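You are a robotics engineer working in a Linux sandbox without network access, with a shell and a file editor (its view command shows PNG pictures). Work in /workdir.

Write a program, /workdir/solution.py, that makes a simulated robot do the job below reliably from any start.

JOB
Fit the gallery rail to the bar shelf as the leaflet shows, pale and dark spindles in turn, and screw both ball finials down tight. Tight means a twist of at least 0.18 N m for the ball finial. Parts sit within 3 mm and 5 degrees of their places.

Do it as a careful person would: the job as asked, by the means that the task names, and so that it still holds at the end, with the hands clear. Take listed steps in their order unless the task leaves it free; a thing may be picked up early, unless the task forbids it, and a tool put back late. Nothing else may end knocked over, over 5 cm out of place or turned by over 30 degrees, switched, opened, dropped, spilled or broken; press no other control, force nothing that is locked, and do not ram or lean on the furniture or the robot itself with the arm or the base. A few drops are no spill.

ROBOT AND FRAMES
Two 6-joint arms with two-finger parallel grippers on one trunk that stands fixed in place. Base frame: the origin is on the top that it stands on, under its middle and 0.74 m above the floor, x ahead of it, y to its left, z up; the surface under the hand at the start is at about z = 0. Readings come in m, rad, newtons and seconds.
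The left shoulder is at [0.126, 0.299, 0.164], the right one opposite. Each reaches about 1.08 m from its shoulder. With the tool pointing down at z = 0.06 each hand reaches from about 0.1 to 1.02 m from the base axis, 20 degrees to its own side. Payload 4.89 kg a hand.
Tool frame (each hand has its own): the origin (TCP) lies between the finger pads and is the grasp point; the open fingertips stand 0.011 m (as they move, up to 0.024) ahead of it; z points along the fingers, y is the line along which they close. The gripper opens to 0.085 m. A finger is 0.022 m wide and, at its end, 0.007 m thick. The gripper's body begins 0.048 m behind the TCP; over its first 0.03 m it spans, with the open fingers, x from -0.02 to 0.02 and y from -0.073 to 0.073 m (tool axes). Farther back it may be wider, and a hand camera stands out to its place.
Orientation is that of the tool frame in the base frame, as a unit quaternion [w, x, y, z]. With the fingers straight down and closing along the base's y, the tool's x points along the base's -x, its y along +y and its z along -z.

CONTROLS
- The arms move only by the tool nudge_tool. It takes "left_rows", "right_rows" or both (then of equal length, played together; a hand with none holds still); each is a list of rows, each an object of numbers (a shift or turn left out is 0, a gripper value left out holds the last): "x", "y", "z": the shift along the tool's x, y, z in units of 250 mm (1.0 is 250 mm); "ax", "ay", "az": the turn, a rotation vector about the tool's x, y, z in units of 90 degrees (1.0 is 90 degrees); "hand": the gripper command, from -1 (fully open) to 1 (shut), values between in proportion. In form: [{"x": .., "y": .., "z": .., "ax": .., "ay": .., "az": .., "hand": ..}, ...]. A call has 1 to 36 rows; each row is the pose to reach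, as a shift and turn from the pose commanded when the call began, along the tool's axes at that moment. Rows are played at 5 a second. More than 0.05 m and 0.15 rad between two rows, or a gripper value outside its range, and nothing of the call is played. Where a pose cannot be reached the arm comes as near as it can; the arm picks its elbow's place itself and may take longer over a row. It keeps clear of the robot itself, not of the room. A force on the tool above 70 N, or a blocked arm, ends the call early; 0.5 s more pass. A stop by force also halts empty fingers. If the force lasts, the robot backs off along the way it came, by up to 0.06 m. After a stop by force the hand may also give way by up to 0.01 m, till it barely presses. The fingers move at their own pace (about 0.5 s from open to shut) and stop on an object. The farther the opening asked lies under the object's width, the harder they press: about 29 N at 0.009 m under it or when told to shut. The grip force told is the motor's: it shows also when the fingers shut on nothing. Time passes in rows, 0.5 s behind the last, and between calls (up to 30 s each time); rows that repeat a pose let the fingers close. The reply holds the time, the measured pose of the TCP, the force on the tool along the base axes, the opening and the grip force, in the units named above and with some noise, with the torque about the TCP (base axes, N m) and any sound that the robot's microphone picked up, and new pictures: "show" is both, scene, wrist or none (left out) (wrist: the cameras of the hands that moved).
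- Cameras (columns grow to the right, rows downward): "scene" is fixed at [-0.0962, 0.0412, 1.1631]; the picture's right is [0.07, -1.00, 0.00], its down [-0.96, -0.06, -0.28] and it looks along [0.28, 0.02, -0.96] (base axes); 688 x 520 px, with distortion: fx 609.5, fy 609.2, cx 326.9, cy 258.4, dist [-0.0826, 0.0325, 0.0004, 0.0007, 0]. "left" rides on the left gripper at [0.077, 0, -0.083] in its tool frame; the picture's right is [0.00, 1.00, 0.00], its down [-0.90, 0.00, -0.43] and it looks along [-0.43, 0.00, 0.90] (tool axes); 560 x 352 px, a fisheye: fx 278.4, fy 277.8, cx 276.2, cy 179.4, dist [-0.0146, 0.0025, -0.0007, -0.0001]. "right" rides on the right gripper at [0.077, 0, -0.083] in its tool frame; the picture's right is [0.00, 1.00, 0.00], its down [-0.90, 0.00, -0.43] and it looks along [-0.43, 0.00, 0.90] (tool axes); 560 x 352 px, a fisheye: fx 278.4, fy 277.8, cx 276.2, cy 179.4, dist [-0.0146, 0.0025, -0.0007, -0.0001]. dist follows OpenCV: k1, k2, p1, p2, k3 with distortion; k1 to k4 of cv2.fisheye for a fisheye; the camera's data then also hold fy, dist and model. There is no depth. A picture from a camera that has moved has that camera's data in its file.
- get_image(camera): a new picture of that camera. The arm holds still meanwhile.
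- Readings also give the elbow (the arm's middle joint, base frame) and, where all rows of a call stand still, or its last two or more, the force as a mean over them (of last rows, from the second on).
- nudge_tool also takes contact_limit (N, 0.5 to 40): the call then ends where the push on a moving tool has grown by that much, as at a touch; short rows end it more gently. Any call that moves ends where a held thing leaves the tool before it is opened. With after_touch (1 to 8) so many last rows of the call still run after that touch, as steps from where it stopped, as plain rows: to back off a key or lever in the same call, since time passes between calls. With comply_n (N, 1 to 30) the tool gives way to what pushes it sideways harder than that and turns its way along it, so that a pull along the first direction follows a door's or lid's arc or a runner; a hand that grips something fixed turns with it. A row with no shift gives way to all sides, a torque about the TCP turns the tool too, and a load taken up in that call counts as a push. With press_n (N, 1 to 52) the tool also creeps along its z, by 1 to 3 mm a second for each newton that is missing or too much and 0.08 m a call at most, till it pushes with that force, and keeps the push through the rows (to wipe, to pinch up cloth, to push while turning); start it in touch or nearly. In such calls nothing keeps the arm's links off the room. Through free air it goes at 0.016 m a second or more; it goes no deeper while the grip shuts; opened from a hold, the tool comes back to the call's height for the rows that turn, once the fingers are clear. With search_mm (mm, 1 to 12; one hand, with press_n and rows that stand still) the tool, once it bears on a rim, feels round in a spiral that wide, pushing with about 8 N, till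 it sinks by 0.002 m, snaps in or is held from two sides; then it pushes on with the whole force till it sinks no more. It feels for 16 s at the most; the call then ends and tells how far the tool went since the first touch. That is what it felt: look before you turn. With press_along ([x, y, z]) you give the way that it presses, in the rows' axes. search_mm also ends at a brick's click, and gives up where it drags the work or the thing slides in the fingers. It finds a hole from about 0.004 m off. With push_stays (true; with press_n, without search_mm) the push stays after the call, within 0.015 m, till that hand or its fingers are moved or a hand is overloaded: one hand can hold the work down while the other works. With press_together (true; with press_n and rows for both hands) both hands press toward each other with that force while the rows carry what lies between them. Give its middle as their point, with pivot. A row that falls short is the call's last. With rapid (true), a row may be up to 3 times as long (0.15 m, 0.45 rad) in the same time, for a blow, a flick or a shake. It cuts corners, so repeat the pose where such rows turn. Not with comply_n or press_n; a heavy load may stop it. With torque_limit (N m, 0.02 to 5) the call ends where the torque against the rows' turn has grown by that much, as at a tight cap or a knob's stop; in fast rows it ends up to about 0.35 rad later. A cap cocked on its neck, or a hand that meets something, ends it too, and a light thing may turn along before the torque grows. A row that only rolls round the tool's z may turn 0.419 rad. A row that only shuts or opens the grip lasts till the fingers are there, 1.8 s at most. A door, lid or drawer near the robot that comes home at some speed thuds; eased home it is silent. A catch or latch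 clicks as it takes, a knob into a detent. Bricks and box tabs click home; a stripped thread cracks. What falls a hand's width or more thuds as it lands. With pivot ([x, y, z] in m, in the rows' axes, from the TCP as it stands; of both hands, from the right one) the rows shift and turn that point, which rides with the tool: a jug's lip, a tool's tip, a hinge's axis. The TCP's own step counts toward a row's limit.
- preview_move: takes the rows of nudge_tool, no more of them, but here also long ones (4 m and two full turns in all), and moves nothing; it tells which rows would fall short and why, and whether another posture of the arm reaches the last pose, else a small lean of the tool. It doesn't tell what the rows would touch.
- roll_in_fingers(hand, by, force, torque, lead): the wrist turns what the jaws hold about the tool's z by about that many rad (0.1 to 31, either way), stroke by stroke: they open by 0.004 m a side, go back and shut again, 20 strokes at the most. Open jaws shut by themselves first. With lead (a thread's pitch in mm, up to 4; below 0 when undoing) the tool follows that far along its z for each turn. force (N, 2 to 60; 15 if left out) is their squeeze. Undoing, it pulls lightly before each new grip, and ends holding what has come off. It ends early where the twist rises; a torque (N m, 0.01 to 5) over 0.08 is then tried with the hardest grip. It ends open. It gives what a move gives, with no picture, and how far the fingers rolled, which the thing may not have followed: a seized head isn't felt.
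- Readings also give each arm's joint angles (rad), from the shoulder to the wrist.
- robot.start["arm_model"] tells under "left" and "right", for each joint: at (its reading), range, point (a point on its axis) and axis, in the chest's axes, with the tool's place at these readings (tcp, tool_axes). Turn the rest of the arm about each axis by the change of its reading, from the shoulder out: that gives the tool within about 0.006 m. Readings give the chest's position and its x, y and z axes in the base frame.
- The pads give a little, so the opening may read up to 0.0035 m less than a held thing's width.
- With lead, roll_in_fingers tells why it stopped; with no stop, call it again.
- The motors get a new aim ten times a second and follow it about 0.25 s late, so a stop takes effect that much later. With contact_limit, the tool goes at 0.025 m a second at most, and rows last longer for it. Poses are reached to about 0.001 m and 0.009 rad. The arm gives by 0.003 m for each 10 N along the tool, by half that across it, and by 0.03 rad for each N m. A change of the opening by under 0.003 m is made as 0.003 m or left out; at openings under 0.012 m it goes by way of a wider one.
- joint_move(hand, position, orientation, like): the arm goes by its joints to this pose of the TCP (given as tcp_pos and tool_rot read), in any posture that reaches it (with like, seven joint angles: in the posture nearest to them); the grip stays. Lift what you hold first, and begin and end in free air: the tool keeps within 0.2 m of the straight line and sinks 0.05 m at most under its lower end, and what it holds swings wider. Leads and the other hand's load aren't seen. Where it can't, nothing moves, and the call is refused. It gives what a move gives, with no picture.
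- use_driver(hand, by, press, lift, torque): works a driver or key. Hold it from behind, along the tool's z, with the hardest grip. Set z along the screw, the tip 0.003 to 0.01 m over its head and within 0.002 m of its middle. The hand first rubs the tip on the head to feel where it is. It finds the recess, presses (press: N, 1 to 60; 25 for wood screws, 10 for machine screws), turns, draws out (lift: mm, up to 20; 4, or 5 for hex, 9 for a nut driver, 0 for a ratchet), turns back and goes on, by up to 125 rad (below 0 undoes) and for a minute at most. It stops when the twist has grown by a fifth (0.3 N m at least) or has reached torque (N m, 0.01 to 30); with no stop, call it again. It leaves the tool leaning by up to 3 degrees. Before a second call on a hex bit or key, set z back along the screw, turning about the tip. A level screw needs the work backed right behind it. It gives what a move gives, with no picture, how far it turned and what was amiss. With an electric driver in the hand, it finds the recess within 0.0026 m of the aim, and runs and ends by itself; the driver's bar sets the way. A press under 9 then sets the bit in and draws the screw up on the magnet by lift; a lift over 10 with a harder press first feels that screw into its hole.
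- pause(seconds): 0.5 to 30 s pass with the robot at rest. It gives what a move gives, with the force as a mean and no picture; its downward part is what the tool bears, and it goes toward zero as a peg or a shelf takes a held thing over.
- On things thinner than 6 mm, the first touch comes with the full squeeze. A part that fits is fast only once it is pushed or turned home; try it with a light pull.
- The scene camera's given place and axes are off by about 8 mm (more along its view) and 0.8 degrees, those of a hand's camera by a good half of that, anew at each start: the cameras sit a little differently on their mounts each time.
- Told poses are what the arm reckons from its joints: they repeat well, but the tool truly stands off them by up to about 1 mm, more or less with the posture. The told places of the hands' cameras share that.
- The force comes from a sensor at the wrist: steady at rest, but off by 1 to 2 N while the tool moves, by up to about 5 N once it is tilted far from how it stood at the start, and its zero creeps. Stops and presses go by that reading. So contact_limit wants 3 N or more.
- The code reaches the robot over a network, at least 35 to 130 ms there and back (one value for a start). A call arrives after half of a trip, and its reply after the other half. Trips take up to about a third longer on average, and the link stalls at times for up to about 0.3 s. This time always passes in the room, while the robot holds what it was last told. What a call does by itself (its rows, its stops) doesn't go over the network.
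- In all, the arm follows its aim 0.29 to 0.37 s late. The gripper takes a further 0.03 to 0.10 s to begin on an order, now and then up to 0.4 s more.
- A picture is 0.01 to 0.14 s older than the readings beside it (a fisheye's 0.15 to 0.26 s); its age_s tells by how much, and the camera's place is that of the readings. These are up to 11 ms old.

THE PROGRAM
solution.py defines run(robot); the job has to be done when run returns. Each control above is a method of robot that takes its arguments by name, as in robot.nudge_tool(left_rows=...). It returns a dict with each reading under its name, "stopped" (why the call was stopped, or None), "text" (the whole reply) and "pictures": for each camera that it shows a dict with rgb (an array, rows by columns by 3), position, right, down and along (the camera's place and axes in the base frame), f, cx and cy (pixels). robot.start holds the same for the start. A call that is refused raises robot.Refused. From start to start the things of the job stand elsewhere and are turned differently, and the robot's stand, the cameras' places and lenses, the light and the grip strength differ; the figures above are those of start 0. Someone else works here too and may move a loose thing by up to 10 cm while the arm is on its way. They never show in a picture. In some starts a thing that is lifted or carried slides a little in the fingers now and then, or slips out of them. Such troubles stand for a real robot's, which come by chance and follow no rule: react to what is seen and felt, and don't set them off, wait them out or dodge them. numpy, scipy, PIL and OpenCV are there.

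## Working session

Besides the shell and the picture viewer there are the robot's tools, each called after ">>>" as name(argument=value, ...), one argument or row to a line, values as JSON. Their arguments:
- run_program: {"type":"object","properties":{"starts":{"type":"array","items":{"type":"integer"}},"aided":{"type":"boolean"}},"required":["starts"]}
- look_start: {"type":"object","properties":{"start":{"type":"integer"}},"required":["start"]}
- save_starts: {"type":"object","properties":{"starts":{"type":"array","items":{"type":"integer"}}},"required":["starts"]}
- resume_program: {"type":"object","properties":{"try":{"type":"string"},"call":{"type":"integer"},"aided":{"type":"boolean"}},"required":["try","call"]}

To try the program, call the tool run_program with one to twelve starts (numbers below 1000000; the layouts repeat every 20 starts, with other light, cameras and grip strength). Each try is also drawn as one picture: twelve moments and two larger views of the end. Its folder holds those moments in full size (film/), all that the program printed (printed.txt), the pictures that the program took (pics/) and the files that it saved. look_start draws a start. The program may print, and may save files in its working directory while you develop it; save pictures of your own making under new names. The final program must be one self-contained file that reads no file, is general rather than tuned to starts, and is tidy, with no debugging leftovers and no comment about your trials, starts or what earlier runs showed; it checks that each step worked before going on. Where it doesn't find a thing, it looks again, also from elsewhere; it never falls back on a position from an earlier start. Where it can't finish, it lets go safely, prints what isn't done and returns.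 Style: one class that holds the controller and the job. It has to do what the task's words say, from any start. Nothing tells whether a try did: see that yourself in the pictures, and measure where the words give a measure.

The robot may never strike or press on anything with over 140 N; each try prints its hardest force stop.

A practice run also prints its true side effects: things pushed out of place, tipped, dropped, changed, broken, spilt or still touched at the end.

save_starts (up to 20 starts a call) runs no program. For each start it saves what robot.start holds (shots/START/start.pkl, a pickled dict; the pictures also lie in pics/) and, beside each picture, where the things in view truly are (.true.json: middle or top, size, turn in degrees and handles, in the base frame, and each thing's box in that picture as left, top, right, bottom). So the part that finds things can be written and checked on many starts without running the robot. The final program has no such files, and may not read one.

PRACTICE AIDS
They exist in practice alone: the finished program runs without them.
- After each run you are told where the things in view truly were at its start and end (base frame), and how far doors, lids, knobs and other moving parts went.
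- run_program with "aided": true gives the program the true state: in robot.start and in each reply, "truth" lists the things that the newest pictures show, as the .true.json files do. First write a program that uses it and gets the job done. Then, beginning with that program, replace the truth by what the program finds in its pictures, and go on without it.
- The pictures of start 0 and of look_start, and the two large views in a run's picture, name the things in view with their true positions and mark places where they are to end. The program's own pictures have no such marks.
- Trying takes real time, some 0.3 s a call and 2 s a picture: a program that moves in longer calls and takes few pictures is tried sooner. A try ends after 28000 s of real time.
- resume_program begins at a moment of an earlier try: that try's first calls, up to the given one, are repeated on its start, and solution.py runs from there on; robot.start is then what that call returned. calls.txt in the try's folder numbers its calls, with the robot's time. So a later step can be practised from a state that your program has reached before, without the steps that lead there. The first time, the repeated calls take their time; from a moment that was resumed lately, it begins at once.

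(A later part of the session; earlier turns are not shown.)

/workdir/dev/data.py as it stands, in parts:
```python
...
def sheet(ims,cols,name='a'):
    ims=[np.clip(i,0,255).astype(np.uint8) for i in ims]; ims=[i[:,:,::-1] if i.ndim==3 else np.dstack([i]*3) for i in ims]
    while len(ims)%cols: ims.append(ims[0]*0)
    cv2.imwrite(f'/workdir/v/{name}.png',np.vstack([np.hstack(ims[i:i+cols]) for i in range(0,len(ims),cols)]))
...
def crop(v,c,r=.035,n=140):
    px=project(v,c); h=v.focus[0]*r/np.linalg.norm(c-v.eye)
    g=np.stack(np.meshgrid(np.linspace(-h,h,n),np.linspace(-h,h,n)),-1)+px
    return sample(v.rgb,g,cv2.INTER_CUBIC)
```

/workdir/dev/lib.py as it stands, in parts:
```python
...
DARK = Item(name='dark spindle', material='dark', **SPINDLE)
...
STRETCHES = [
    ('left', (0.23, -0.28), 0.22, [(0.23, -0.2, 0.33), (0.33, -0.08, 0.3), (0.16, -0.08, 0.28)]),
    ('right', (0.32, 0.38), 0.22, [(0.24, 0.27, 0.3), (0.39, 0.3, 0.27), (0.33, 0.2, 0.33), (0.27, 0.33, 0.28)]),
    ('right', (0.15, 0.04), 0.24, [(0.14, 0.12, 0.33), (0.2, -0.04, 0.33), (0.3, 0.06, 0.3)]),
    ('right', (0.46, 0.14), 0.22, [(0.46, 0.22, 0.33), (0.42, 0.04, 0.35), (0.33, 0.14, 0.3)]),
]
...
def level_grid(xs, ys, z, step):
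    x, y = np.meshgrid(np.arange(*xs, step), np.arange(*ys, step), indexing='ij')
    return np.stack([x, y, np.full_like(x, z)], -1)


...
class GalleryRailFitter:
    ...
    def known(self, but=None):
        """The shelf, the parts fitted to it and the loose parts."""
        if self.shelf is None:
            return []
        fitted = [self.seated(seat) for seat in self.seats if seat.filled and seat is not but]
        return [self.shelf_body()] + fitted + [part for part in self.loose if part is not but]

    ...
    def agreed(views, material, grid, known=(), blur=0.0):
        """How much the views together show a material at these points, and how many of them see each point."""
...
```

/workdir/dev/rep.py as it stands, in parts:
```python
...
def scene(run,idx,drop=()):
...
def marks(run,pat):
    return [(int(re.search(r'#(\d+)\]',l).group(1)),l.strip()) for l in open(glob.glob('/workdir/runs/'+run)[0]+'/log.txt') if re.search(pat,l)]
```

```bash
cd /workdir; cat src/30_shelf.py src/50_move.py
```

```text
    # ------------------------------------------------------------ the shelf

    @staticmethod
    def on_shelf(shelf, along, across=0.0, up=0.0):
        """A point given from the middle hole: along the row, across it toward the shelf's body, and up."""
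        return shelf.place + np.stack(np.broadcast_arrays(along, across, up), -1) @ shelf.axes.T

    def shelf_body(self):
        return part_at(SHELF, self.on_shelf(self.shelf, 0, SHELF.half[1] - HOLE_INSET, -SHELF.half[2]), self.shelf.axes)

    def seated(self, seat):
        return part_at(seat.kind, self.on_shelf(self.shelf, seat.along, 0, seat.up), self.shelf.axes)

    def spot_shelf(self, view):
        """The shelf is the row of seven holes that has a broad field of the same wood on one side."""
        best = None
        spots = dark_spots(view, level_grid((0.0, 0.5), (-0.32, 0.42), SHELF_TOP, 0.001), 0.008)
        for (middle, along), side in product(rows_of_holes(spots, 7), (1, -1)):
            shelf = Item(place=middle, axes=frame(Z, side * along))
            wood = np.median(patches(view, self.on_shelf(shelf, (np.arange(6) - 2.5) * PITCH))[0], 0)
            field, seen = patches(view, self.on_shelf(shelf, *np.mgrid[-0.17:0.171:0.02, 0.02:0.121:0.02]))
            alike = np.mean(np.abs(np.log((field[seen] + 10) / (wood + 10))).max(-1) < 0.25)
            if alike > (best[0] if best else 0.7):
                best = (alike, shelf)

    def calibrate(self, hand, views, shelf):
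        """Fits the camera's mount and the shelf's pose together to the holes in these views; tells how well they fit."""
        rim = np.tile(ring(1, 16), (7, 1))
        holes = np.repeat((np.arange(7) - 3) * PITCH, 16)[:, None] * X
        offset, axes = self.told_mount[hand]

        def mount(p):
            return offset + p[:3], axes @ turn(p[3:6])

        def outline(p, view):
            turned = turn(p[9] * Z) @ shelf.axes
            points = shelf.place + p[6:9] + (holes + (HOLE_RADIUS + p[10]) * rim) @ turned.T
            return self.mount_view(view, mount(p)), points, rim @ turned.T, 1.0

        spread = np.array([0.004] * 3 + [0.01] * 3 + [0.01, 0.01, 0.001, 0.03, 0.0005])
        # The holes are first paired by their middles, which works from farther off than their rims do.
        pairs = []
        for view in views:
            grid = self.on_shelf(shelf, *np.mgrid[-0.15:0.15:0.001, -0.025:0.025:0.001])
            spots = dark_spots(self.mount_view(view, self.told_mount[hand]), grid, 0.008)
            number = np.round((spots - shelf.place) @ shelf.axes[:, 0] / PITCH).astype(int)
            pairs.append((np.clip(number + 3, 0, 6), project(view, spots)))

        def misses(scaled):
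            outlines = (outline(scaled * spread, view) for view in views)
            return np.concatenate([(project(view, points.reshape(7, -1, 3).mean(1))[numbers] - pixels).ravel()
                                   for (view, points, *_), (numbers, pixels) in zip(outlines, pairs)] + [scaled])

        rough = least_squares(misses, np.zeros(len(spread)), loss='soft_l1').x * spread
        p, share = fit_outline(views, outline, spread, (2, 1.5, 1.5), darker_inside, rough)
        self.mount[hand] = mount(p)
        shelf.place, shelf.axes = shelf.place + p[6:9], turn(p[9] * Z) @ shelf.axes
        between = self.on_shelf(shelf, *np.mgrid[-0.15:0.151:0.01, 0.015:0.061:0.015])
        colours = [rgb[seen] for rgb, seen in (patches(self.mount_view(view), between) for view in views)]
        self.wood[hand] = np.median(np.vstack(colours), 0)
        self.note('calibrated', hand, share, p * 1000, shelf.place)
        return share

    def get_to_know_shelf(self, hand):
        """Finds the empty shelf, and learns from it where this hand's camera sits and how it sees the wood."""
        s = SIDE[hand]
        for x, y in ((0.24, 0.05), (0.3, 0.12), (0.2, -0.03), (0.36, 0.03)):
            views = self.look(hand, np.array([x - 0.03, y, SHELF_TOP]), np.array([x, y, 0.42]), [X, -X])
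            shelf = views and self.spot_shelf(views[0])
            if shelf:
                for eye, down in (([0.03, 0, 0.21], X), ([0.06, -0.08 * s, 0.21], s * Y),
                                  ([0.14, 0, 0.2], -X), ([0.04, 0.1 * s, 0.21], -s * Y)):
                    views += self.look(hand, shelf.place, shelf.place + eye, [down])
                if len(views) > 3 and self.calibrate(hand, views, shelf) > 0.85:
                    self.shelf, self.shelf_level[hand] = shelf, shelf.place[2]
                    return
        raise Setback('the shelf was not found')

    def capped(self):
        return any(seat.filled for seat in self.seats if seat.kind is RAIL)

    def fit_shelf(self, views, guess, hidden_by=()):
        """Measures the shelf anew by its top's edges and the row of holes, from a guess. Tells whether they fit."""
        long, short = np.arange(-0.18, 0.181, 0.008), np.arange(-0.01, 0.121, 0.005)
        edges = [(long, -HOLE_INSET, Y), (long, 2 * SHELF.half[1] - HOLE_INSET, -Y),
                 (-SHELF.half[0], short, X), (SHELF.half[0], short, -X)]
        edges = [(np.column_stack(np.broadcast_arrays(along, across, 0)), inward) for along, across, inward in edges]
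        rim = np.tile(ring(1, 16), (7, 1))
        holes = np.repeat(np.arange(-3, 4) * PITCH, 16)[:, None] * X + (HOLE_RADIUS - 0.0003) * rim
        points = np.vstack([line for line, _ in edges] + [holes + RAIL_TOP * self.capped() * Z])
        toward_wood = np.vstack([np.tile(inward, (len(line), 1)) for line, inward in edges] + [rim])
        level = np.append(guess.place[:2], self.shelf_level[views[0].hand])

        def placed(p):
            return Item(place=level + np.append(p[:2], 0), axes=turn(p[2] * Z) @ guess.axes)

        before, self.shelf = self.shelf, placed(np.zeros(3))
        weights, at = {}, self.on_shelf(self.shelf, *points.T)
        for view in views:
            # Where a side of the shelf shows as a narrow strip, its lower edge would be taken for the upper one.
            sight = unit(at - view.eye)
            side = (sight * (toward_wood @ guess.axes.T)).sum(1) * 2 * SHELF.half[2] / np.linalg.norm(at - view.eye, axis=1)
            weights[view] = (side < 0) | (side * view.focus[0] > 12) | (np.arange(len(at)) >= len(at) - len(holes))
            for part in self.known()[1:] + list(hidden_by):
                top = part.middle[2] + lowest(part.kind, -part.axes)
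                weights[view] &= (inside_part(part, view.eye, sight) < -0.003) | (at[:, 2] > top - 0.002)

        def outline(p, view):
            return view, self.on_shelf(placed(p), *points.T), toward_wood @ placed(p).axes.T, weights[view]

        p, share = fit_outline(views, outline, np.array([0.005, 0.005, 0.03]), (6, 3, 1.5, 1.5), darker_inside)
        self.shelf = placed(p) if share > 0.65 else before
        self.note('shelf', round(share, 2), (placed(p).place - before.place) * 1000, round(p[2] / DEG, 2))
        return share > 0.65

    def spot_moved_shelf(self, views):
        """The shelf's rough pose by its outline alone, turned as little as may be from how it stood."""
        body = self.shelf_body()
        grid = level_grid((-0.25, 0.25), (-0.35, 0.35), 0, 0.003) + body.middle + SHELF.half[2] * Z
        yaws = turn_of(body.axes)[2] + np.arange(-40, 41, 1.5) * DEG
        _, place, axes = best_patch(self.agreed(views, 'wood', grid)[0], grid, outlined(SHELF.half), yaws)
        return Item(place=place - (SHELF.half[1] - HOLE_INSET) * axes[:, 1], axes=axes)

    def measure_shelf(self, hand, along=0.0):
        """Pictures the shelf from over its body, so that what stands on it shows against the bench behind."""
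        for across, up in ((0.1, 0.2), (0.05, 0.32), (0.14, 0.28)):
            views = self.look(hand, self.on_shelf(self.shelf, along, 0, 0.03),
                              self.on_shelf(self.shelf, along / 2, across, up), [X, -X])
            if views and (self.fit_shelf(views, self.shelf) or self.fit_shelf(views, self.spot_moved_shelf(views))):
                return views
        raise Setback('the shelf could not be measured')

    def match_at(self, seat, views):
        """How well the pictures show a seat's part in its seat. A finial may still stand proud: that is noted."""
        part, matches = self.seated(seat), {}
        for proud in np.arange(-0.002, 0.0081, 0.001) if seat.kind is FINIAL else (0,):
            raised = part_at(part.kind, part.middle + proud * Z, part.axes)
            matches[proud] = match(raised, [evidence(view, raised, 0.006, 0.001, self.known(seat)) for view in views])
        seat.proud = max(matches, key=matches.get)
        return matches[seat.proud]

    def check_seats(self, hand, seat):
        """Looks whether this seat holds its part, and whether the spindles that could be knocked out are still there."""
        views = self.measure_shelf(hand, seat.along)
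        for other in self.seats:
            if other is seat or (other.filled and not self.capped() and other.kind in (PALE, DARK)):
                found = self.match_at(other, views)
                self.note('  seat', other.kind.name, round(other.along, 3), round(found, 2), other.proud)
                if found < (0.4 if other is seat else 0.1):
                    closer = self.look_round(hand, self.seated(other).middle, 0.18, 3, other)
                    found = self.match_at(other, closer + views) - 0.2
                    self.note('  closer', round(found + 0.2, 2))
                other.filled = found > 0.1
                other.done = other.filled and (other.done or other.kind is not FINIAL)

    # ------------------------------------------------------------ planning a part's move

    def way_in(self, hand, options, opening, but, rise=None):
        """The handiest clear way straight in to one of these (part's pose, hold): from so far above, or to pick it."""
        ways = []
        for part, hold in options:
            place, axes = tool_for(part, hold)
            if axes[2, 2] < -0.47:
                top = 0 if rise else max(part.middle[2] + lowest(part.kind, -part.axes) + 0.022, 0.07)
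                back = rise * Z if rise else -0.03 * axes[:, 2] + Z * max(top - place[2] + 0.006 * axes[2, 2], 0)
                ways.append(Item(part=part, hold=hold, place=place, axes=axes, back=back, opening=opening))
        if not ways:
            return None
        places, axes, backs = (np.array([getattr(way, name) for way in ways]) for name in ('place', 'axes', 'back'))
        lines, reached = self.postures(hand, places[:, None] + backs[:, None] * np.array([[1], [0.5], [0.2], [0]]), axes[:, None])
        rooms = np.full(len(ways), -1.0)
        rooms[reached.all(1)] = self.clearance(hand, np.vstack([lines[:0, 0], *lines[reached.all(1)]]), opening, but).reshape(-1, 4).min(1)
        balls = np.vstack(hand_balls(opening))
        for way, line, room in zip(ways, lines, rooms):
            way.above, way.cost = line[0], np.inf
            if room > 0:
                gaps = self.clutter.query(way.place + balls[:, :3] @ way.axes.T, distance_upper_bound=0.05)[0] - balls[:, 3]
                failed = sum(np.linalg.norm(place - way.place) < 0.012 and abs(axes[:, 1] @ way.axes[:, 1]) > 0.93
                             and axes[:, 2] @ way.axes[:, 2] > 0.98 for place, axes in self.blocked)
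                way.cost = (slant_cost(way.axes) + 0.4 * max(way.axes[2, 0], 0) + 2 * abs(way.axes[2, 1])
                            + max(1 - room / 0.01, 0) + 250 * max(0.005 - gaps.min(), 0) + 3 * failed
                            + 2 * max(line[-1, 2] - 2.2, 0) + 0.04 * self.effort(hand, way.above))
        best = min(ways, key=lambda way: way.cost)
        return best if best.cost < np.inf else None

    def way_to(self, hand, hold, goals, seat=None):
        """The way in to one of these poses for a part that is held so: in its seat, or on the bench."""
        options = [(spun, hold) for goal in goals for spun in spins_of(goal)]
        return self.way_in(hand, options, hold.kind.width + 0.01, seat, hold.kind.rise if seat else 0.07)

    def ways_to_take(self, hand, part, leans):
        """The best way to pick a part with each of these leans, the handiest first."""
        shape, ways = graspable(part), []
        for lean in np.array(sorted({sign * lean for lean in leans for sign in (-1, 1)})) * DEG:
            steep = [spun for spun in spins_of(shape) if spun.axes[2] @ [np.sin(lean), 0, np.cos(lean)] > 0.47]
            found = []
            # Where room is short, the fingers open less, and take the part nearer their tips.
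            for spare, shallow, penalty in ((0.018, 0, 0), (0.01, 0, 0.3), (0.01, 0.5, 0.8)):
                if not found or found[0].cost > 1 + slant_cost(found[0].axes):
                    options = [(spun, pinched(spun, lean, shallow)) for spun in steep]
                    way = self.way_in(hand, options, shape.kind.width + spare, part)
                    if way:
                        way.cost += penalty
                        found.append(way)
            ways += sorted(found, key=lambda way: way.cost)[:1]
        return sorted(ways, key=lambda way: way.cost)

    def best_move(self, hand, takes, goal, seat=None):
        """The best of these ways to take a part that lets the hand bring it to a pose, or None."""
        best = None
        for take in takes:
            onward = (best is None or take.cost < best.cost) and self.way_to(hand, take.hold, [goal], seat)
            if onward and (best is None or take.cost + onward.cost < best.cost):
                best = Item(hand=hand, take=take, goal=goal, seat=seat, cost=take.cost + onward.cost)
        return best

    def free_spots(self, kind, but=None):
        """A few places on the bench ahead of the shelf, best first, with room for a part and the hand."""
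        if kind.name == RAIL.name:
            spots, reach = level_grid((0.4, 0.57), (0.15, 0.38), 0.01, 0.02), np.arange(-0.2, 0.21, 0.02)
        else:
            spots, reach = level_grid((0.32, 0.53), (-0.1, 0.25), 0.01, 0.02), np.zeros(1)
        spots = spots.reshape(-1, 3)
        points = spots[:, None] + reach[:, None] * Y
        room = np.min([distance_to(solid, points) for solid in self.obstacles(but)]
                      + [self.clutter.query(points)[0] + 0.01], (0, 2))
        merit = np.minimum(room, 0.12) - 0.1 * np.linalg.norm(spots - [0.4, 0.1, 0], axis=1)
        chosen = []
        for i in np.argsort(-merit):
            if len(chosen) < 3 and room[i] > 0.04 and all(np.linalg.norm(spots[i] - spot) > 0.05 for spot in chosen):
                chosen.append(spots[i])
        return chosen

    def next_move(self, hands, part, seat, stops=2):
        """The first move of the best plan that takes a part to its seat, with at most so many stops on the bench.

        A post or finial goes on its stud only from standing, and the rail only from lying flat.
        """
        kind, shape = part.kind, graspable(part)
        level = shape.kind is kind and abs(part.axes[2, 1]) < 0.1 and part.axes[2, 2] > 0.985
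        leans = (0, 12, 25) if kind is RAIL or level else (0, 12, 25, 35, 45, 55, 70, 90, 110, 125, 140)
        takes = {hand: self.ways_to_take(hand, part, leans) for hand in hands}
        moves = []

        def consider(move, later=0.0):
            if move:
                move.cost += later + 0.3 * (move.hand != self.hand)
                moves.append(move)

        if level or kind in (PALE, DARK):
            for hand in hands:
                consider(self.best_move(hand, takes[hand], self.seated(seat), seat))
        for how in range(1, stops + 1):
            goals = [goal for spot in self.free_spots(kind, part) for goal in resting(shape.kind, spot, how)]
            for goal, hand in product(goals, hands):
                least = min((move.cost for move in moves), default=np.inf)
                if takes[hand] and least > takes[hand][0].cost + 1.7 * how + 0.5 * len(moves):
                    move = self.best_move(hand, takes[hand], goal)
                    if move and kind is RAIL:
                        consider(move, 1)
                    elif move and move.cost + how < least:
                        following = self.next_move(SIDE, goal, seat, how - 1)
                        consider(following and move, following and 1 + following.cost)
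        return min(moves, key=lambda move: move.cost, default=None)

    # ------------------------------------------------------------ picking and setting down

    def holds(self, hand):
        return self.load[hand] is not None and self.width(hand) > 0.005

    def keep_hold(self, hand):
        if not self.holds(hand):
            raise Setback('the part slipped from the fingers')

    def go_to(self, hand, way, opening=None):
        if not self.travel(hand, way.above, 2, opening):
            self.blocked.append((way.place, way.axes))
            return False
        return True

    def descend(self, hand, height, step, limit, **options):
        """Goes straight down, to this height or to a touch. Tells how far above that height it ended."""
        drop = self.pose(hand)[0][2] - height
        if drop > 0:
            self.shift(hand, np.linspace(0, -drop, int(drop / step) + 2)[1:, None] * Z, contact_limit=limit, **options)
        return self.pose(hand)[0][2] - height

    def rise(self, hand, by):
        return self.shift(hand, np.linspace(0, by, int(by / 0.012) + 2)[1:, None] * Z)

    def reach_in(self, hand, way):
        """Brings the open fingers round a part, and backs out again if they meet something."""
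        self.slide(hand, way.place, step=0.005, contact_limit=5)
        short = np.linalg.norm(self.pose(hand)[0] - way.place)
        if short > 0.0035:
            self.blocked.append((way.place, way.axes))
            self.slide(hand, way.place + way.back, step=0.012)
            raise Setback(f'the fingers stopped {short * 1000:.0f} mm short of the {way.part.kind.name}')
        if self.force(hand)[2] > 3:
            self.rise(hand, 0.001)

    def pick(self, hand, part, way):
        kind = way.part.kind
        if not self.go_to(hand, way, way.opening):
            raise Setback(f'the hand did not get to the {kind.name}')
        still = match(part, [evidence(self.shoot(hand), part, 0.006, 0.001, self.known(part))])
        self.note('  still', round(still, 2))
        if still < 0.2:
            self.loose.remove(part)
            self.look_near(hand, part)
            raise Setback(f'the {kind.name} has been moved')
        self.reach_in(hand, way)
        self.grip(hand, 0.0)
        self.note('  gripped', self.width(hand), self.force(hand), (self.pose(hand)[0] - way.place) * 1000)
        if not -0.0045 < self.width(hand) - kind.width < 0.005:
            self.blocked.append((way.place, way.axes))
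            self.grip(hand, way.opening)
            self.slide(hand, way.place + way.back, step=0.012)
            raise Setback(f'the fingers did not close on the {kind.name}')
        hold = hold_of(way.part, *self.pose(hand))
        self.load[hand] = part_at(kind, hold.middle * [1, 0, 1], way.hold.axes)
        self.opening[hand] = self.width(hand)
        self.loose.remove(part)
        self.rise(hand, max(0.07 - part.middle[2] + lowest(part.kind, part.axes), 0.035))
        self.keep_hold(hand)

    def let_go(self, hand, rise):
        self.grip(hand, self.load[hand].kind.width + 0.01)
        self.load[hand] = None
        self.rise(hand, rise)

    def set_down(self, hand, goals):
        """Sets the held part on the bench in one of these poses. Tells whether there was a way to."""
        for _ in range(3):
            way = self.way_to(hand, self.load[hand], goals)
            if way and self.go_to(hand, way):
                self.keep_hold(hand)
                self.descend(hand, way.place[2] + 0.012, 0.005, 4)
                self.descend(hand, way.place[2] - 0.006, 0.002, 3)
                self.keep_hold(hand)
                self.note('  set down', (self.pose(hand)[0] - way.place) * 1000, self.force(hand))
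                part = carried(self.load[hand], *self.pose(hand))
                if part.kind is RAIL_ON_EDGE:
                    self.tip_over(hand, part)
                else:
                    self.let_go(hand, 0.07)
                    self.loose.append(part)
                return True
        return False

    def tip_over(self, hand, rail):
        """Lets go of the rail as it leans on its edge, so that it settles on its broad face."""
        self.grip(hand, rail.kind.width + 0.006)
        self.load[hand] = None
        place, axes = self.aim[hand]
        self.slide(hand, place - 0.03 * axes[:, 2], step=0.004)
        self.rise(hand, 0.05)
        along = unit(rail.axes[:, 0] * [1, 1, 0])
        self.loose.append(part_at(RAIL, np.append(rail.middle[:2], 0.007) + 0.007 * unit(rail.axes[:, 2] * [1, 1, 0]), frame(Z, along)))

    def put_aside(self, hand):
        """Sets down what the hand holds, as gently as the grip allows."""
        kind = self.load[hand].kind
        for rest in (1, 2, 3):
            for spot in self.free_spots(kind):
                goals = resting(kind, spot, rest)
                if goals and self.set_down(hand, goals):
                    return
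        raise Setback(f'there is no room to set down the {kind.name}')
```

```bash
cd /workdir; cat src/60_fit.py; cat dev/dbg.py dev/job.py dev/mk.sh dev/rep.py dev/t2.py dev/sum.sh dev/ed.py dev/t.py
```

```text
    # ------------------------------------------------------------ fitting the parts

    def held(self, hand):
        return carried(self.load[hand], *self.pose(hand))

    def bring_over(self, hand, seat):
        """Carries the held part to above its seat, and measures the shelf from there."""
        for _ in range(5):
            way = self.way_to(hand, self.load[hand], [self.seated(seat)], seat)
            if way is None:
                break
            arrived = self.go_to(hand, way)
            self.keep_hold(hand)
            if arrived:
                view = self.shoot(hand)
                if self.fit_shelf([view], self.shelf, [self.held(hand)]):
                    return view
                self.measure_shelf(hand, seat.along)
        raise Setback(f'the {seat.kind.name} could not be brought to its seat')

    def off_seat(self, hand, seat):
        """How far the held part's foot is from where it is to end."""
        part, goal = self.held(hand), self.seated(seat)
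        return part.middle - goal.middle - lowest(seat.kind, goal.axes) * (part.axes[:, 2] - Z)

    def line_up(self, hand, seat, above, aside=np.zeros(3)):
        """Holds the part square and so far above its seat, as exactly as the arm's whole millimetres allow."""
        for _ in range(3):
            part, goal = self.held(hand), self.seated(seat)
            swing = np.cross(part.axes[:, 2], Z)
            if seat.kind is RAIL:
                swing = swing + np.cross(part.axes[:, 0], goal.axes[:, 0]) * np.sign(part.axes[:, 0] @ goal.axes[:, 0]) * Z
            swing = np.round(swing / (0.5 * DEG)) * 0.5 * DEG * (np.abs(swing).max() > (0.3 if seat.kind is RAIL else 1.2) * DEG)
            place, axes = self.pose(hand)
            foot = part.middle - lowest(seat.kind, goal.axes) * part.axes[:, 2]
            shift = np.round(above * Z + aside - self.off_seat(hand, seat) + (foot - place) - turn(swing) @ (foot - place), 3)
            if not swing.any() and not shift[:2].any() and abs(shift[2]) < 0.002:
                break
            place, axes = self.aim[hand]
            poses = self.straight(hand, place + shift, turn(swing) @ axes, 0.01)
            self.play(hand, poses + poses[-1:])
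            self.keep_hold(hand)
        self.note('  lined up', (self.off_seat(hand, seat) - aside) * 1000, round(tilt_of(self.held(hand).axes) / DEG, 1))

    def sink(self, hand, seat, left, step, limit, **options):
        """Lowers the held part till so much is left to its seat, or till it meets something. Tells what is left."""
        self.descend(hand, self.pose(hand)[0][2] - self.off_seat(hand, seat)[2] + left, step, limit, **options)
        self.keep_hold(hand)
        self.note('  sank', self.off_seat(hand, seat) * 1000, self.force(hand))
        return self.off_seat(hand, seat)[2]

    def feel_in(self, hand, seat, force, radius):
        """Feels round for the opening with the held part pressed down. Tells what is left to its seat."""
        down = self.aim[hand][1].T @ -Z
        self.play(hand, [self.aim[hand]] * 5, press_n=force, search_mm=radius, press_along=list(map(float, down)))
        self.keep_hold(hand)
        self.note('  felt', self.off_seat(hand, seat) * 1000, self.force(hand), self.said())
        return self.off_seat(hand, seat)[2]

    def seat_spindle(self, hand, seat):
        """Touches the shelf beside the hole, then tries the likeliest points one by one till the tenon goes in.

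        A spindle can only have slid or swung between the pads, so the search is long that way and narrow across.
        """
        self.line_up(hand, seat, 0.032, 0.012 * self.shelf.axes[:, 1])
        left = self.sink(hand, seat, 0.003, 0.002, 3)
        if left < 0.0045:
            raise Setback('the spindle did not touch the shelf')
        self.load[hand].middle += (TENON - left) * self.pose(hand)[1][2]
        self.line_up(hand, seat, TENON + 0.003)
        origin, axes = self.aim[hand]
        off = self.off_seat(hand, seat)
        holes, hops = (level_grid((-0.008, 0.0081), (-0.008, 0.0081), 0, step).reshape(-1, 3) for step in (0.0004, 0.001))
        across, along = holes @ axes[:, 1], holes @ np.cross(axes[:, 1], Z)
        belief = (1 + (across / 0.0012) ** 2) ** -2.5 / (1 + (along / 0.0012) ** 2)
        catches = 0.85 * soft(0.0008 - np.linalg.norm((hops + off)[:, None, :2] - holes[:, :2], axis=-1), 0.0004)
        for _ in range(30):
            best = np.argmax(catches @ belief)
            belief *= 1 - catches[best]
            over, down = origin + hops[best], origin + hops[best] - np.round(off[2] - TENON + 0.003, 3) * Z
            places = [np.append(self.aim[hand][0][:2], origin[2]), over, over, (over + down) / 2, down, down]
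            self.play(hand, [(place, axes) for place in places])
            self.aim[hand] = (down, axes)
            self.keep_hold(hand)
            self.note('  hop', (hops[best] + off)[:2] * 1000, self.off_seat(hand, seat) * 1000, self.force(hand))
            if self.off_seat(hand, seat)[2] < TENON - 0.0016:
                self.aim[hand] = self.pose(hand)
                if self.sink(hand, seat, -0.002, 0.0015, 8) < 0.005:
                    return
        raise Setback('the spindle did not find its hole')

    def seat_post(self, hand, seat):
        """The post may catch on the stud's tip, and again where the thread ends."""
        self.line_up(hand, seat, 0.107)
        left = self.sink(hand, seat, 0.062, 0.003, 4)
        for radius in (4, 2, 7, 2):
            if left > 0.066:
                self.feel_in(hand, seat, 10, radius if left > 0.079 else 2)
                left = self.sink(hand, seat, 0.062, 0.002, 6)
        for _ in range(3):
            if 0.003 < left < 0.066:
                left = self.sink(hand, seat, -0.001, 0.004, 10, comply_n=2)
        if left > 0.03:
            raise Setback('the post did not go over its stud')

    def seat_finial(self, hand, seat):
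        """Sets the finial on the stud's tip, where it sinks till its thread meets the stud's."""
        self.line_up(hand, seat, 0.028)
        left = self.sink(hand, seat, 0.002, 0.002, 3)
        for radius in (3, 6):
            if left > 0.008:
                before, left = left, self.feel_in(hand, seat, 8, radius)
                if before - left > 0.003:
                    return
        if not 0.003 < left < 0.0095:
            raise Setback('the finial did not go onto its stud')

    def measure_held_rail(self, hand, view):
        """Measures how the rail sits in the fingers by the holes that the camera sees."""
        rail, rim = self.held(hand), np.tile(ring(1, 16), (9, 1))
        holes = np.repeat(np.arange(-4, 5) * PITCH, 16)[:, None] * X + RAIL.half[2] * Z

        def moved(p):
            return part_at(RAIL, rail.middle + rail.axes @ p[:3], rail.axes @ turn(np.append(0, p[3:5])))

        def outline(p, view, wider=0.0):
            part = moved(p)
            return view, part.middle + (holes + (HOLE_RADIUS + p[5] + wider) * rim) @ part.axes.T, rim @ part.axes.T, 1.0

        def contrast(p):
            (inner, _), (outer, seen) = (patches(view, outline(p, view, wider)[1]) for wider in (-0.001, 0.0015))
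            return np.sum(seen * np.clip((outer - inner)[:, 0] / (outer[:, 0] + 10), -0.2, 0.3))

        guesses = [np.array([along, 0, up, pitch * DEG, 0, 0]) for along, up, pitch in
                   product(np.arange(-0.012, 0.0121, 0.0015), (-0.005, -0.0025, 0, 0.002), np.arange(-9, 9.1, 1.5))]
        spread = np.array([0.01, 0.001, 0.003, 0.1, 0.02, 0.0004])
        p, share = fit_outline([view], outline, spread, (5, 3, 2, 2), darker_inside, max(guesses, key=contrast))
        self.note('  rail in hand', p * [1000, 1000, 1000, 1 / DEG, 1 / DEG, 1000], round(share, 2))
        if share < 0.35:
            raise Setback('the rail could not be measured in the fingers')
        self.load[hand] = hold_of(moved(p), view.place, view.tool)

    def seat_rail(self, hand, seat, view):
        """The rail goes over the studs first, and then over the seven tenons at once."""
        self.measure_held_rail(hand, view)
        for _ in range(4):
            self.line_up(hand, seat, 0.04)
            left = self.sink(hand, seat, -0.001, 0.002, 5)
            for _ in range(3):
                if left > 0.003:
                    left = self.feel_in(hand, seat, 10, 2)
                    self.measure_held_rail(hand, self.shoot(hand))
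                    left = self.off_seat(hand, seat)[2]
            if left < 0.003:
                return
            self.rise(hand, 0.04 - left)
            view = self.shoot(hand)
            self.fit_shelf([view], self.shelf, [self.held(hand)])
            self.measure_held_rail(hand, view)
        raise Setback('the rail did not go over the spindles')

    def tighten(self, seat):
        """Takes the ball from straight above and turns it down its thread till it is tight."""
        ball = self.seated(seat)
        ball.middle += max(seat.proud, 0) * Z
        hold = pinched(ball, 0.0)
        ways = {hand: self.way_in(hand, [(spun, hold) for spun in spins_of(ball)], FINIAL.width + 0.016, seat) for hand in SIDE}
        hand = min(SIDE, key=lambda hand: ways[hand].cost + 0.3 * (hand != self.hand) if ways[hand] else np.inf)
        way = ways[hand]
        if not way or not self.go_to(hand, way, way.opening):
            raise Setback('no hand got to the finial')
        if not self.fit_shelf([self.shoot(hand)], self.shelf):
            self.measure_shelf(hand, seat.along)
            raise Setback('the shelf has been moved')
        self.shift(hand, [np.round(self.seated(seat).middle - self.pose(hand)[0], 3) * [1, 1, 0]] * 2)
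        if self.descend(hand, way.place[2], 0.005, 5) > 0.003:
            raise Setback('the fingers did not get round the finial')
        stops = 0
        for _ in range(6):
            stops = stops + 1 if 'torque asked for' in self.roll(hand, 0.5 if stops else 2) else 0
            if stops == 2 or self.pose(hand)[0][2] < way.place[2] - seat.proud - 0.003:
                break
        self.rise(hand, 0.05)
        self.check_seats(hand, seat)
        if stops < 2 or seat.proud > 0.0025:
            raise Setback('the finial did not come down tight')
        seat.done = seat.filled

    def roll(self, hand, turns):
        """Turns the finial on by so many turns at the most. Returns why it stopped."""
        stopped = self.call('roll_in_fingers', hand=hand, by=2 * np.pi * turns, lead=1.0, torque=TIGHT)['stopped']
        self.aim[hand] = self.pose(hand)
        self.note('  rolled', self.pose(hand)[0] * 1000, self.said())
        return stopped or ''

    # ------------------------------------------------------------ the job

    def move_on(self, seat):
        """Makes one move with a part toward its seat."""
        part = min(self.find(seat.kind), key=lambda part: (
            -round(part.axes[2, 2], 1) - 2 * (part is self.set_aside), np.linalg.norm(part.middle - self.seated(seat).middle)))
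        move = self.next_move(SIDE, part, seat)
        hand = move.hand if move else 'left' if part.middle[1] < 0.05 else 'right'
        part = self.inspect(hand, part)
        move = self.next_move([hand], part, seat) or self.next_move([OTHER[hand]], part, seat)
        if move is None:
            self.loose.remove(part)
            self.loose.append(part)
            raise Setback(f'no way was found to take the {seat.kind.name}')
        hand = move.hand
        self.note('move', hand, self.describe_move(move))
        self.pick(hand, part, move.take)
        if move.seat is None:
            if not self.set_down(hand, [move.goal]):
                raise Setback(f'the {seat.kind.name} could not be set down')
            self.set_aside = self.loose[-1]
            return
        view = self.bring_over(hand, seat)
        if seat.kind is RAIL:
            self.seat_rail(hand, seat, view)
        else:
            {POST: self.seat_post, FINIAL: self.seat_finial}.get(seat.kind, self.seat_spindle)(hand, seat)
        self.let_go(hand, 0.05)
        seat.filled = True
        self.check_seats(hand, seat)

    def recover(self, seat):
        """After a setback: gets the hand clear and empty, and looks where a part that slipped has got to."""
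        hand = self.hand
        part = self.load[hand] and self.held(hand)
        if part and not self.holds(hand):
            self.let_go(hand, 0.0)
        height = self.pose(hand)[0][2]
        if height < 0.22:
            self.rise(hand, min(0.22 - height, 0.12))
        if self.holds(hand):
            self.put_aside(hand)
        elif part:
            self.load[hand] = None
            self.check_seats(hand, seat)
            if not seat.filled:
                self.look_near(hand, part)

    def get_ready(self):
        self.raise_arms()
        self.get_to_know_shelf('left')
        self.find_leaflet('left')
        self.survey(*STRETCHES[0])
        self.get_to_know_shelf('right')
        self.survey(*STRETCHES[1])
        self.unseen, self.stretch = [], 2
        # The right end comes first: a finial on the left one is in the way of the left arm's shoulder.
        for seat in self.seats:
            seat.along *= np.sign(self.shelf.axes[1, 0])

    def work(self):
        """Takes the first step that is not done, again and again, till all are done or one has had its tries."""
        trouble = None
        while seat := next((seat for seat in self.seats if not seat.done), None):
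            seat.tries += 1
            if seat.tries > 14:
                raise Setback(trouble or f'the {seat.kind.name} did not stay in its seat')
            self.note('STEP', seat.kind.name, round(seat.along, 3), seat.tries)
            try:
                if trouble:
                    self.recover(seat)
                trouble = None
                if not seat.filled:
                    self.move_on(seat)
                elif not seat.done:
                    self.tighten(seat)
            except Setback as setback:
                trouble = str(setback)
                self.note('SETBACK', trouble)

    def do_job(self):
        try:
            self.get_ready()
            self.work()
        except Setback as setback:
            left = ', '.join(seat.kind.name for seat in self.seats if not seat.done)
            print(f'Stopped: {setback}. Not done: {left}.')
        self.park(self.hand)


import pickle, time, traceback
np.set_printoptions(precision=1, suppress=True, linewidth=220)
RESUME = None
class Dev(GalleryRailFitter):
    def __init__(self, robot):
        self.logf = open('log.txt', 'w'); self.callf = open('allcalls.txt', 'w'); self.shots = []; self.ncall = 0; self.tag = ''; self.text = ''
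        if RESUME:
            self.__dict__.update(pickle.load(open('/workdir/runs/' + RESUME, 'rb'))); self.robot = robot; self.state.update(robot.start)
        else:
            self.start0 = dict(robot.start); super().__init__(robot)
    def note(self, *a):
        if a[0] == '  rejected' and 'dark' in a[1] and float(a[1].split(' m')[1][:4]) < .4: return
        print('[%d %.0f #%d]' % (self.ncall, self.state['time_s'], len(self.shots)), *[round(float(x), 4) if isinstance(x, (float, np.floating)) else x for x in a], file=self.logf, flush=True)
        if a[0] == 'STEP': self.tag = a[1]; self.save()
    log = note
    def said(self):
        return [l[:110] for l in self.text.split('\n') if not l.startswith(('left_', 'right_', 'chest', 'time', 'stopped in')) and 'joints allow' not in l]
    def truth_of(self, part):
        T = [t for t in self.state.get('truth') or [] if t['name'] == part.kind.name]
        if not T: return ''
        t = min(T, key=lambda t: np.linalg.norm(part.middle - t['centre']))
        return 'err%s tilt %s' % ((part.middle - t['centre']) * 1000, t.get('tilt'))
    def describe(self, p):
        return '%s %s t%.0f m%.2f %s' % (p.kind.name, p.middle * 1000, tilt_of(p.axes) / DEG, p.match, self.truth_of(p))
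    def describe_hold(self, hand, seen):
        old = self.held(hand); tool = self.pose(hand)[1]; foot = lambda p: p.middle - p.axes[:, 2] * p.kind.length / 2
        d = foot(seen) - foot(old); y = tool[:, 1]
        return 'foot dx %.1f dy %.1f dz %.1f tilt %.1f %s' % (d @ np.cross(y, -Z) * 1000, d @ y * 1000, d[2] * 1000, tilt_of(seen.axes) / DEG, self.truth_of(seen))
    def describe_move(self, m):
        w = m.take
        return 'lean %.0f open %.0f cost %.1f/%.1f to %s %s t%.0f' % (np.arctan2(w.hold.axes[0, 2], -w.hold.axes[2, 2]) / DEG, w.opening * 1000, w.cost, m.cost, 'seat' if m.seat else 'bench', m.goal.middle * 1000, tilt_of(m.goal.axes) / DEG)
    def call(self, control, **k):
        self.ncall += 1
        r = super().call(control, **k); self.text = r['text']
        h = k.get('hand') or k.get('camera') or ('left' if 'left_rows' in k else 'right')
        print(self.ncall, round(self.state['time_s'], 1), control, h, len(k.get(h + '_rows', [])), {a: b for a, b in k.items() if 'rows' not in a and a not in ('hand', 'camera')},
              np.array(self.state[h + '_tcp_pos']) * 1000, self.force(h), np.array(self.state[h + '_moment']) * 100, self.width(h), self.joints(h) / DEG, r.get('stopped'), [l for l in self.said() if 'joints allow' not in l and l != 'taken'], file=self.callf, flush=True)
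        if r.get('stopped') and 'contact_limit' not in k and 'search_mm' not in k and control != 'roll_in_fingers' or 'left the tool' in str(r.get('stopped')): self.note('STOPPED', control, r['stopped'])
        for l in self.said():
            if 'out of reach' in l or 'sound' in l or 'heard' in l or 'thud' in l or 'crack' in l: self.note('NOTE', l)
        return r
    def travel(self, hand, posture, *a, **k):
        ok = super().travel(hand, posture, *a, **k)
        if not ok: self.note('NOT ARRIVED', hand, posture / DEG, self.joints(hand) / DEG, self.said())
        return ok
    def view_of(self, hand, picture, opening):
        self.shots.append(dict(picture, hand=hand, opening=opening, tag=self.tag, truth=self.state.get('truth'), call=self.ncall,
                               mount=self.mount[hand], told=self.told_mount[hand], wood=self.wood.get(hand),
                               known=[(p.kind.name, p.middle, p.axes) for p in self.known()]))
        return super().view_of(hand, picture, opening)
    def save(self):
        pickle.dump(dict(start=self.start0, shots=self.shots), open('shots.pkl', 'wb'))
def run(robot):
    d = Dev(robot); t0 = time.time()
    try: experiment(d)
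    except Exception: d.note(traceback.format_exc()); print('EXC')
    d.note('real', time.time() - t0); d.save()
def experiment(d):
    d.do_job()
    d.note('END', [(s.kind.name[0], s.tries, s.done) for s in d.seats if s.tries > 1 or not s.done])
#!/bin/bash
# mk.sh experiment.py -> solution.py (dev build);  lib.py = importable copy
cd /workdir; cat src/[0-8]*.py > dev/lib.py; cat dev/lib.py dev/dbg.py $(for f in "$@"; do echo dev/$f; done) > solution.py
# offline replay of saved shots of whole-job runs
from data import *
KINDS={k.name:k for k in (PALE,DARK,POST,FINIAL,RAIL,SHELF)}
class P(GalleryRailFitter):
    quiet=False
    def note(s,*a):
        if not s.quiet: print(*a)
    def truth_of(s,part):
        T=[t for t in s.T if t['name']==part.kind.name]
        if not T: return ''
        t=min(T,key=lambda t:np.linalg.norm(part.middle-t['centre'])); return 'err%s tilt %s'%(np.round((part.middle-t['centre'])*1000,1),t.get('tilt'))
    def describe(s,p): return '%s %s t%.0f m%.2f %s'%(p.kind.name,np.round(p.middle*1000),tilt_of(p.axes)/DEG,p.match,s.truth_of(p))
_c={}
def shots(run):
    if run not in _c: _c.clear(); _c[run]=pickle.load(open(glob.glob('/workdir/runs/'+run)[0]+'/shots.pkl','rb'))
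    return _c[run]
def scene(run,idx,drop=()):
    D=shots(run); f=P(R0(D['start'])); S=[D['shots'][i] for i in idx]; p=S[-1]
    f.mount[p['hand']]=p['mount']; f.wood[p['hand']]=p['wood']; f.unseen=[]
    K=[part_at(KINDS[n],m,a) for n,m,a in p['known']]
    f.shelf=Item(place=K[0].middle-K[0].axes@[0,SHELF.half[1]-HOLE_INSET,-SHELF.half[2]],axes=K[0].axes)
    f.shelf_level={h:f.shelf.place[2] for h in SIDE}
    for s in f.seats: s.along*=np.sign(f.shelf.axes[1,0])
    for k in K[1:]:
        seat=[s for s in f.seats if s.kind is k.kind and np.linalg.norm(f.seated(s).middle-k.middle)<.001]
        if seat: seat[0].filled=True
        elif k.kind not in drop: f.loose.append(k)
    T={}
    for q in S:
        for t in q.get('truth') or []: T[(t['name'],tuple(t['centre']))]=t
    f.T=list(T.values())
    return f,[f.view_of(q['hand'],q,q['opening']) for q in S]
def marks(run,pat):
    return [(int(re.search(r'#(\d+)\]',l).group(1)),l.strip()) for l in open(glob.glob('/workdir/runs/'+run)[0]+'/log.txt') if re.search(pat,l)]
from rep import *
import time
for run in ['022_start9','022_start10','022_start13']+['023_start%d'%i for i in range(8)]:
    n=marks(run,'STEP')[0][0]
    f,V=scene(run,range(n-4,n)); f.quiet=True; t=time.time()
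    c=np.append(STRETCHES[1][1],.02)
    for k in (PALE,DARK):
        while f.missing(k) and f.detect_turned(k,V,c,.22,f.missing(k)): pass
    print(run,round(time.time()-t,1),[sum(p.kind is k for p in f.loose) for k in (PALE,DARK)],[f.describe(p) for p in f.loose if p.kind in (PALE,DARK) and (tilt_of(p.axes)>0 or p.match<.62)])
#!/bin/bash
# sum.sh RUN -> setbacks per start
cd /workdir
for d in $(ls -d runs/$1_* | sort -t t -k3 -n); do echo "== ${d#runs/} $(grep ' END ' $d/log.txt | cut -c1-140)"; grep "SETBACK\|Traceback\|Error\|NOTE\|NOT ARR" $d/log.txt | sed 's/ #[0-9]*\]/]/; s/\(NOT ARRIVED [a-z]*\).*/\1/; s/^\[\([0-9]*\) [0-9]*\]/\1/' | cut -c1-${2:-120} | awk '{k=$0; sub(/^[0-9]* /,"",k); if(!(k in n)){o[++m]=k; f[k]=$1} n[k]++} END{for(i=1;i<=m;i++) print "  " f[o[i]], o[i], (n[o[i]]>1 ? "x" n[o[i]] : "")}'; done
import sys
def sub(p,a,b,n=1):
    p='/workdir/src/'+p if '/' not in p else '/workdir/'+p
    s=open(p).read(); assert s.count(a)>=1,('missing',p,a); assert n==0 or s.count(a)==n,('count',s.count(a),a); open(p,'w').write(s.replace(a,b))
def between(p,a,b,new):
    p='/workdir/src/'+p if '/' not in p else '/workdir/'+p
    s=open(p).read(); i=s.index(a); j=s.index(b,i) if b else len(s); open(p,'w').write(s[:i]+new+s[j:])
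from data import *
import sys
run=glob.glob('/workdir/runs/%s*'%sys.argv[1])[0]
D=pickle.load(open(run+'/shots.pkl','rb')); S=D['shots']
ims=[]
for i in map(int,sys.argv[2:]):
    im=cv2.resize(S[i]['rgb'].astype(np.float32),None,fx=.7,fy=.7,interpolation=cv2.INTER_AREA)
    cv2.putText(im,str(i),(5,20),0,.7,(255,255,0),2); ims.append(im)
sheet(ims,3)
```

```bash
cd /workdir/dev; ./mk.sh job.py; cat data.py; time python t2.py
```

```text
import glob,pickle,re,numpy as np,cv2
from lib import *
np.set_printoptions(precision=4, suppress=True, linewidth=220)
RUNS=sorted(glob.glob('/workdir/runs/008_*')+glob.glob('/workdir/runs/009_*')+glob.glob('/workdir/runs/010_*'),key=lambda r:int(r.split('start')[-1])%20)
class R0:
    def __init__(s,st): s.start=st
def load(run):
    if isinstance(run,int): run=RUNS[run]
    D=pickle.load(open(run+'/shots.pkl','rb')); f=GalleryRailFitter(R0(D['start']))
    T={}
    for p in D['shots']:
        for t in p.get('truth') or []: T[(t['name'],tuple(t['centre']))]=t
    return f,D['shots'],list(T.values())
def views(f,S,tag=None,hand=None):
    return [f.view_of(p['hand'],p,p['opening']) for p in S if (tag is None or p['tag'] in tag.split()) and (hand is None or p['hand']==hand)]
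def sheet(ims,cols,name='a'):
    ims=[np.clip(i,0,255).astype(np.uint8) for i in ims]; ims=[i[:,:,::-1] if i.ndim==3 else np.dstack([i]*3) for i in ims]
    while len(ims)%cols: ims.append(ims[0]*0)
    cv2.imwrite(f'/workdir/v/{name}.png',np.vstack([np.hstack(ims[i:i+cols]) for i in range(0,len(ims),cols)]))
def cal(n):
    f,S,T=load(n); f.sh={}
    for hand in SIDE:
        f.sh[hand]=f.spot_shelf(views(f,S,'over',hand)[0]); f.calibrate(hand,views(f,S,'over cal',hand),f.sh[hand])
    f.shelf=f.sh['left']
    return f,S,T
def crop(v,c,r=.035,n=140):
    px=project(v,c); h=v.focus[0]*r/np.linalg.norm(c-v.eye)
    g=np.stack(np.meshgrid(np.linspace(-h,h,n),np.linspace(-h,h,n)),-1)+px
    return sample(v.rgb,g,cv2.INTER_CUBIC)
022_start9 1.3 [4, 3] []
022_start10 1.4 [4, 3] []
022_start13 5.2 [4, 2] []
023_start0 1.5 [4, 3] ['pale spindle [179. 518.  33.] t90 m0.80 err[-10.6  27.5 -20.2] tilt 0']
023_start1 2.4 [4, 3] []
023_start2 5.0 [4, 1] []
023_start3 1.3 [4, 3] []
023_start4 1.4 [4, 3] []
023_start5 1.2 [4, 3] []
023_start6 4.7 [4, 2] []
023_start7 1.4 [4, 3] []
real	0m29.166s
user	0m42.837s
sys	0m0.823s
```

```bash
cd /workdir/dev; cat > t4.py <<'E'
from rep import *
import sys
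ims=[]
for run in ['022_start13','023_start2','023_start6','023_start0']:
    n=marks(run,'STEP')[0][0]
    f,V=scene(run,range(n-4,n))
    c=np.mean([t['centre'] for t in f.T if 'spindle' in t['name']],0)
    print(run,[ (t['name'][:1],np.round(np.array(t['centre'])*1000)) for t in f.T if 'spindle' in t['name']], [np.round(v.eye,2) for v in V])
    ims+=[crop(v,c,.14,290) for v in V]
sheet(ims,4)
E
python t4.py
```

```text
022_start13 [('p', array([240., 440.,  53.])), ('d', array([300., 440.,  53.])), ('p', array([240., 390.,  53.])), ('d', array([300., 390.,  53.])), ('p', array([240., 340.,  53.])), ('d', array([300., 340.,  53.])), ('p', array([240., 290.,  53.])), ('s', array([270., 365.,  11.]))] [array([0.24, 0.27, 0.3 ]), array([0.39, 0.3 , 0.27]), array([0.33, 0.2 , 0.33]), array([0.27, 0.33, 0.28])]
023_start2 [('p', array([209., 453.,  53.])), ('d', array([269., 449.,  53.])), ('p', array([206., 403.,  53.])), ('d', array([266., 399.,  53.])), ('p', array([203., 353.,  53.])), ('d', array([263., 349.,  53.])), ('p', array([200., 303.,  53.])), ('s', array([235., 376.,  11.]))] [array([0.24, 0.27, 0.3 ]), array([0.39, 0.3 , 0.27]), array([0.33, 0.2 , 0.33]), array([0.27, 0.33, 0.28])]
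023_start6 [('p', array([200., 393.,  53.])), ('d', array([260., 396.,  53.])), ('p', array([203., 343.,  53.])), ('d', array([262., 346.,  53.])), ('p', array([205., 293.,  53.])), ('d', array([265., 296.,  53.])), ('p', array([208., 243.,  53.])), ('s', array([234., 320.,  11.]))] [array([0.24, 0.27, 0.3 ]), array([0.39, 0.3 , 0.27]), array([0.33, 0.2 , 0.33]), array([0.27, 0.33, 0.28])]
023_start0 [('p', array([190., 490.,  53.])), ('d', array([250., 490.,  53.])), ('p', array([190., 440.,  53.])), ('d', array([250., 440.,  53.])), ('p', array([190., 390.,  53.])), ('d', array([250., 390.,  53.])), ('p', array([190., 340.,  53.])), ('s', array([220., 415.,  11.]))] [array([0.24, 0.27, 0.3 ]), array([0.39, 0.3 , 0.27]), array([0.33, 0.2 , 0.33]), array([0.27, 0.33, 0.28])]
```

View /workdir/v/a.png

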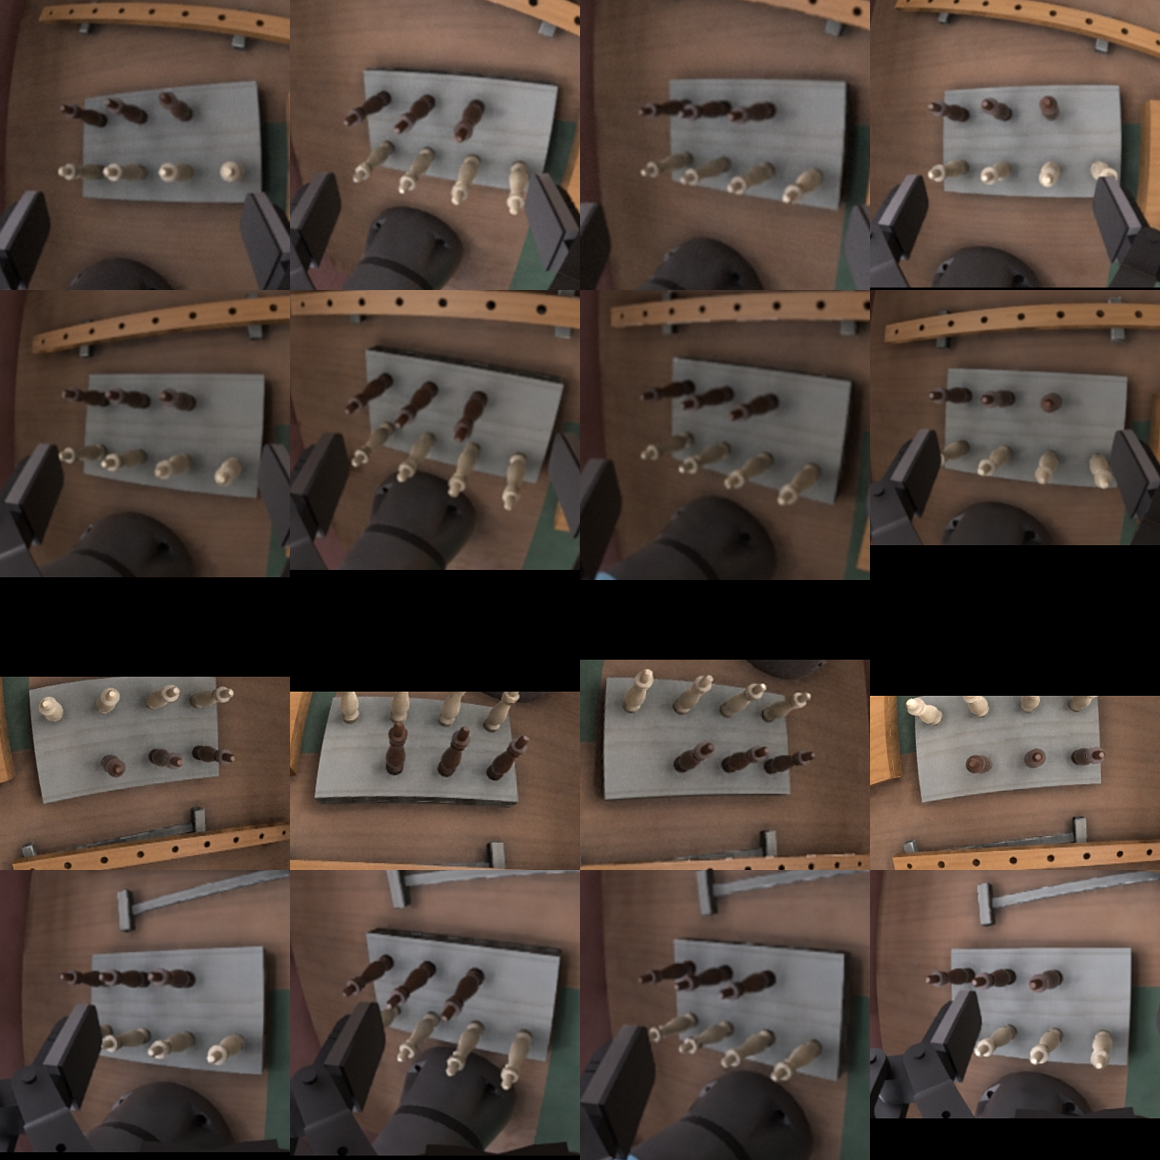

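```bash
cd /workdir/dev; cat > t4.py <<'E'
from rep import *
import sys
ims=[]
for run in ['022_start13','023_start2','023_start6']:
    n=marks(run,'STEP')[0][0]
    f,V=scene(run,range(n-4,n))
    centre=np.append(STRETCHES[1][1],.02); radius=.22; kind=DARK
    grid = np.stack([level_grid((-radius, radius), (-radius, radius), z, 0.004) for z in (0.01, 0.022, 0.035, 0.048, 0.06)]) + centre * [1, 1, 0]
    share, seen = f.agreed(V, kind.material, grid, f.known(), 0.003)
    score = share * seen / (seen + 0.3) * (seen >= 2)
    def im(s):
        a=np.dstack([cv2.resize(np.float32(s),None,fx=3,fy=3,interpolation=0)*255]*3)
        for t in f.T:
            if t['name']=='dark spindle':
                i,j=((np.array(t['centre'])-grid[0,0,0])[:2]/.004+.5)*3
                cv2.circle(a,(int(j),int(i)),7,(255,0,0))
        return a[::-1,::-1]
    ims+=[im(score.max(0)),im(score[2:].mean(0)),cv2.resize(np.dstack([V[1].shares['dark']*255]*3),(330,330))]
sheet(ims,3)
E
python t4.py
```

```text
(no output)
```

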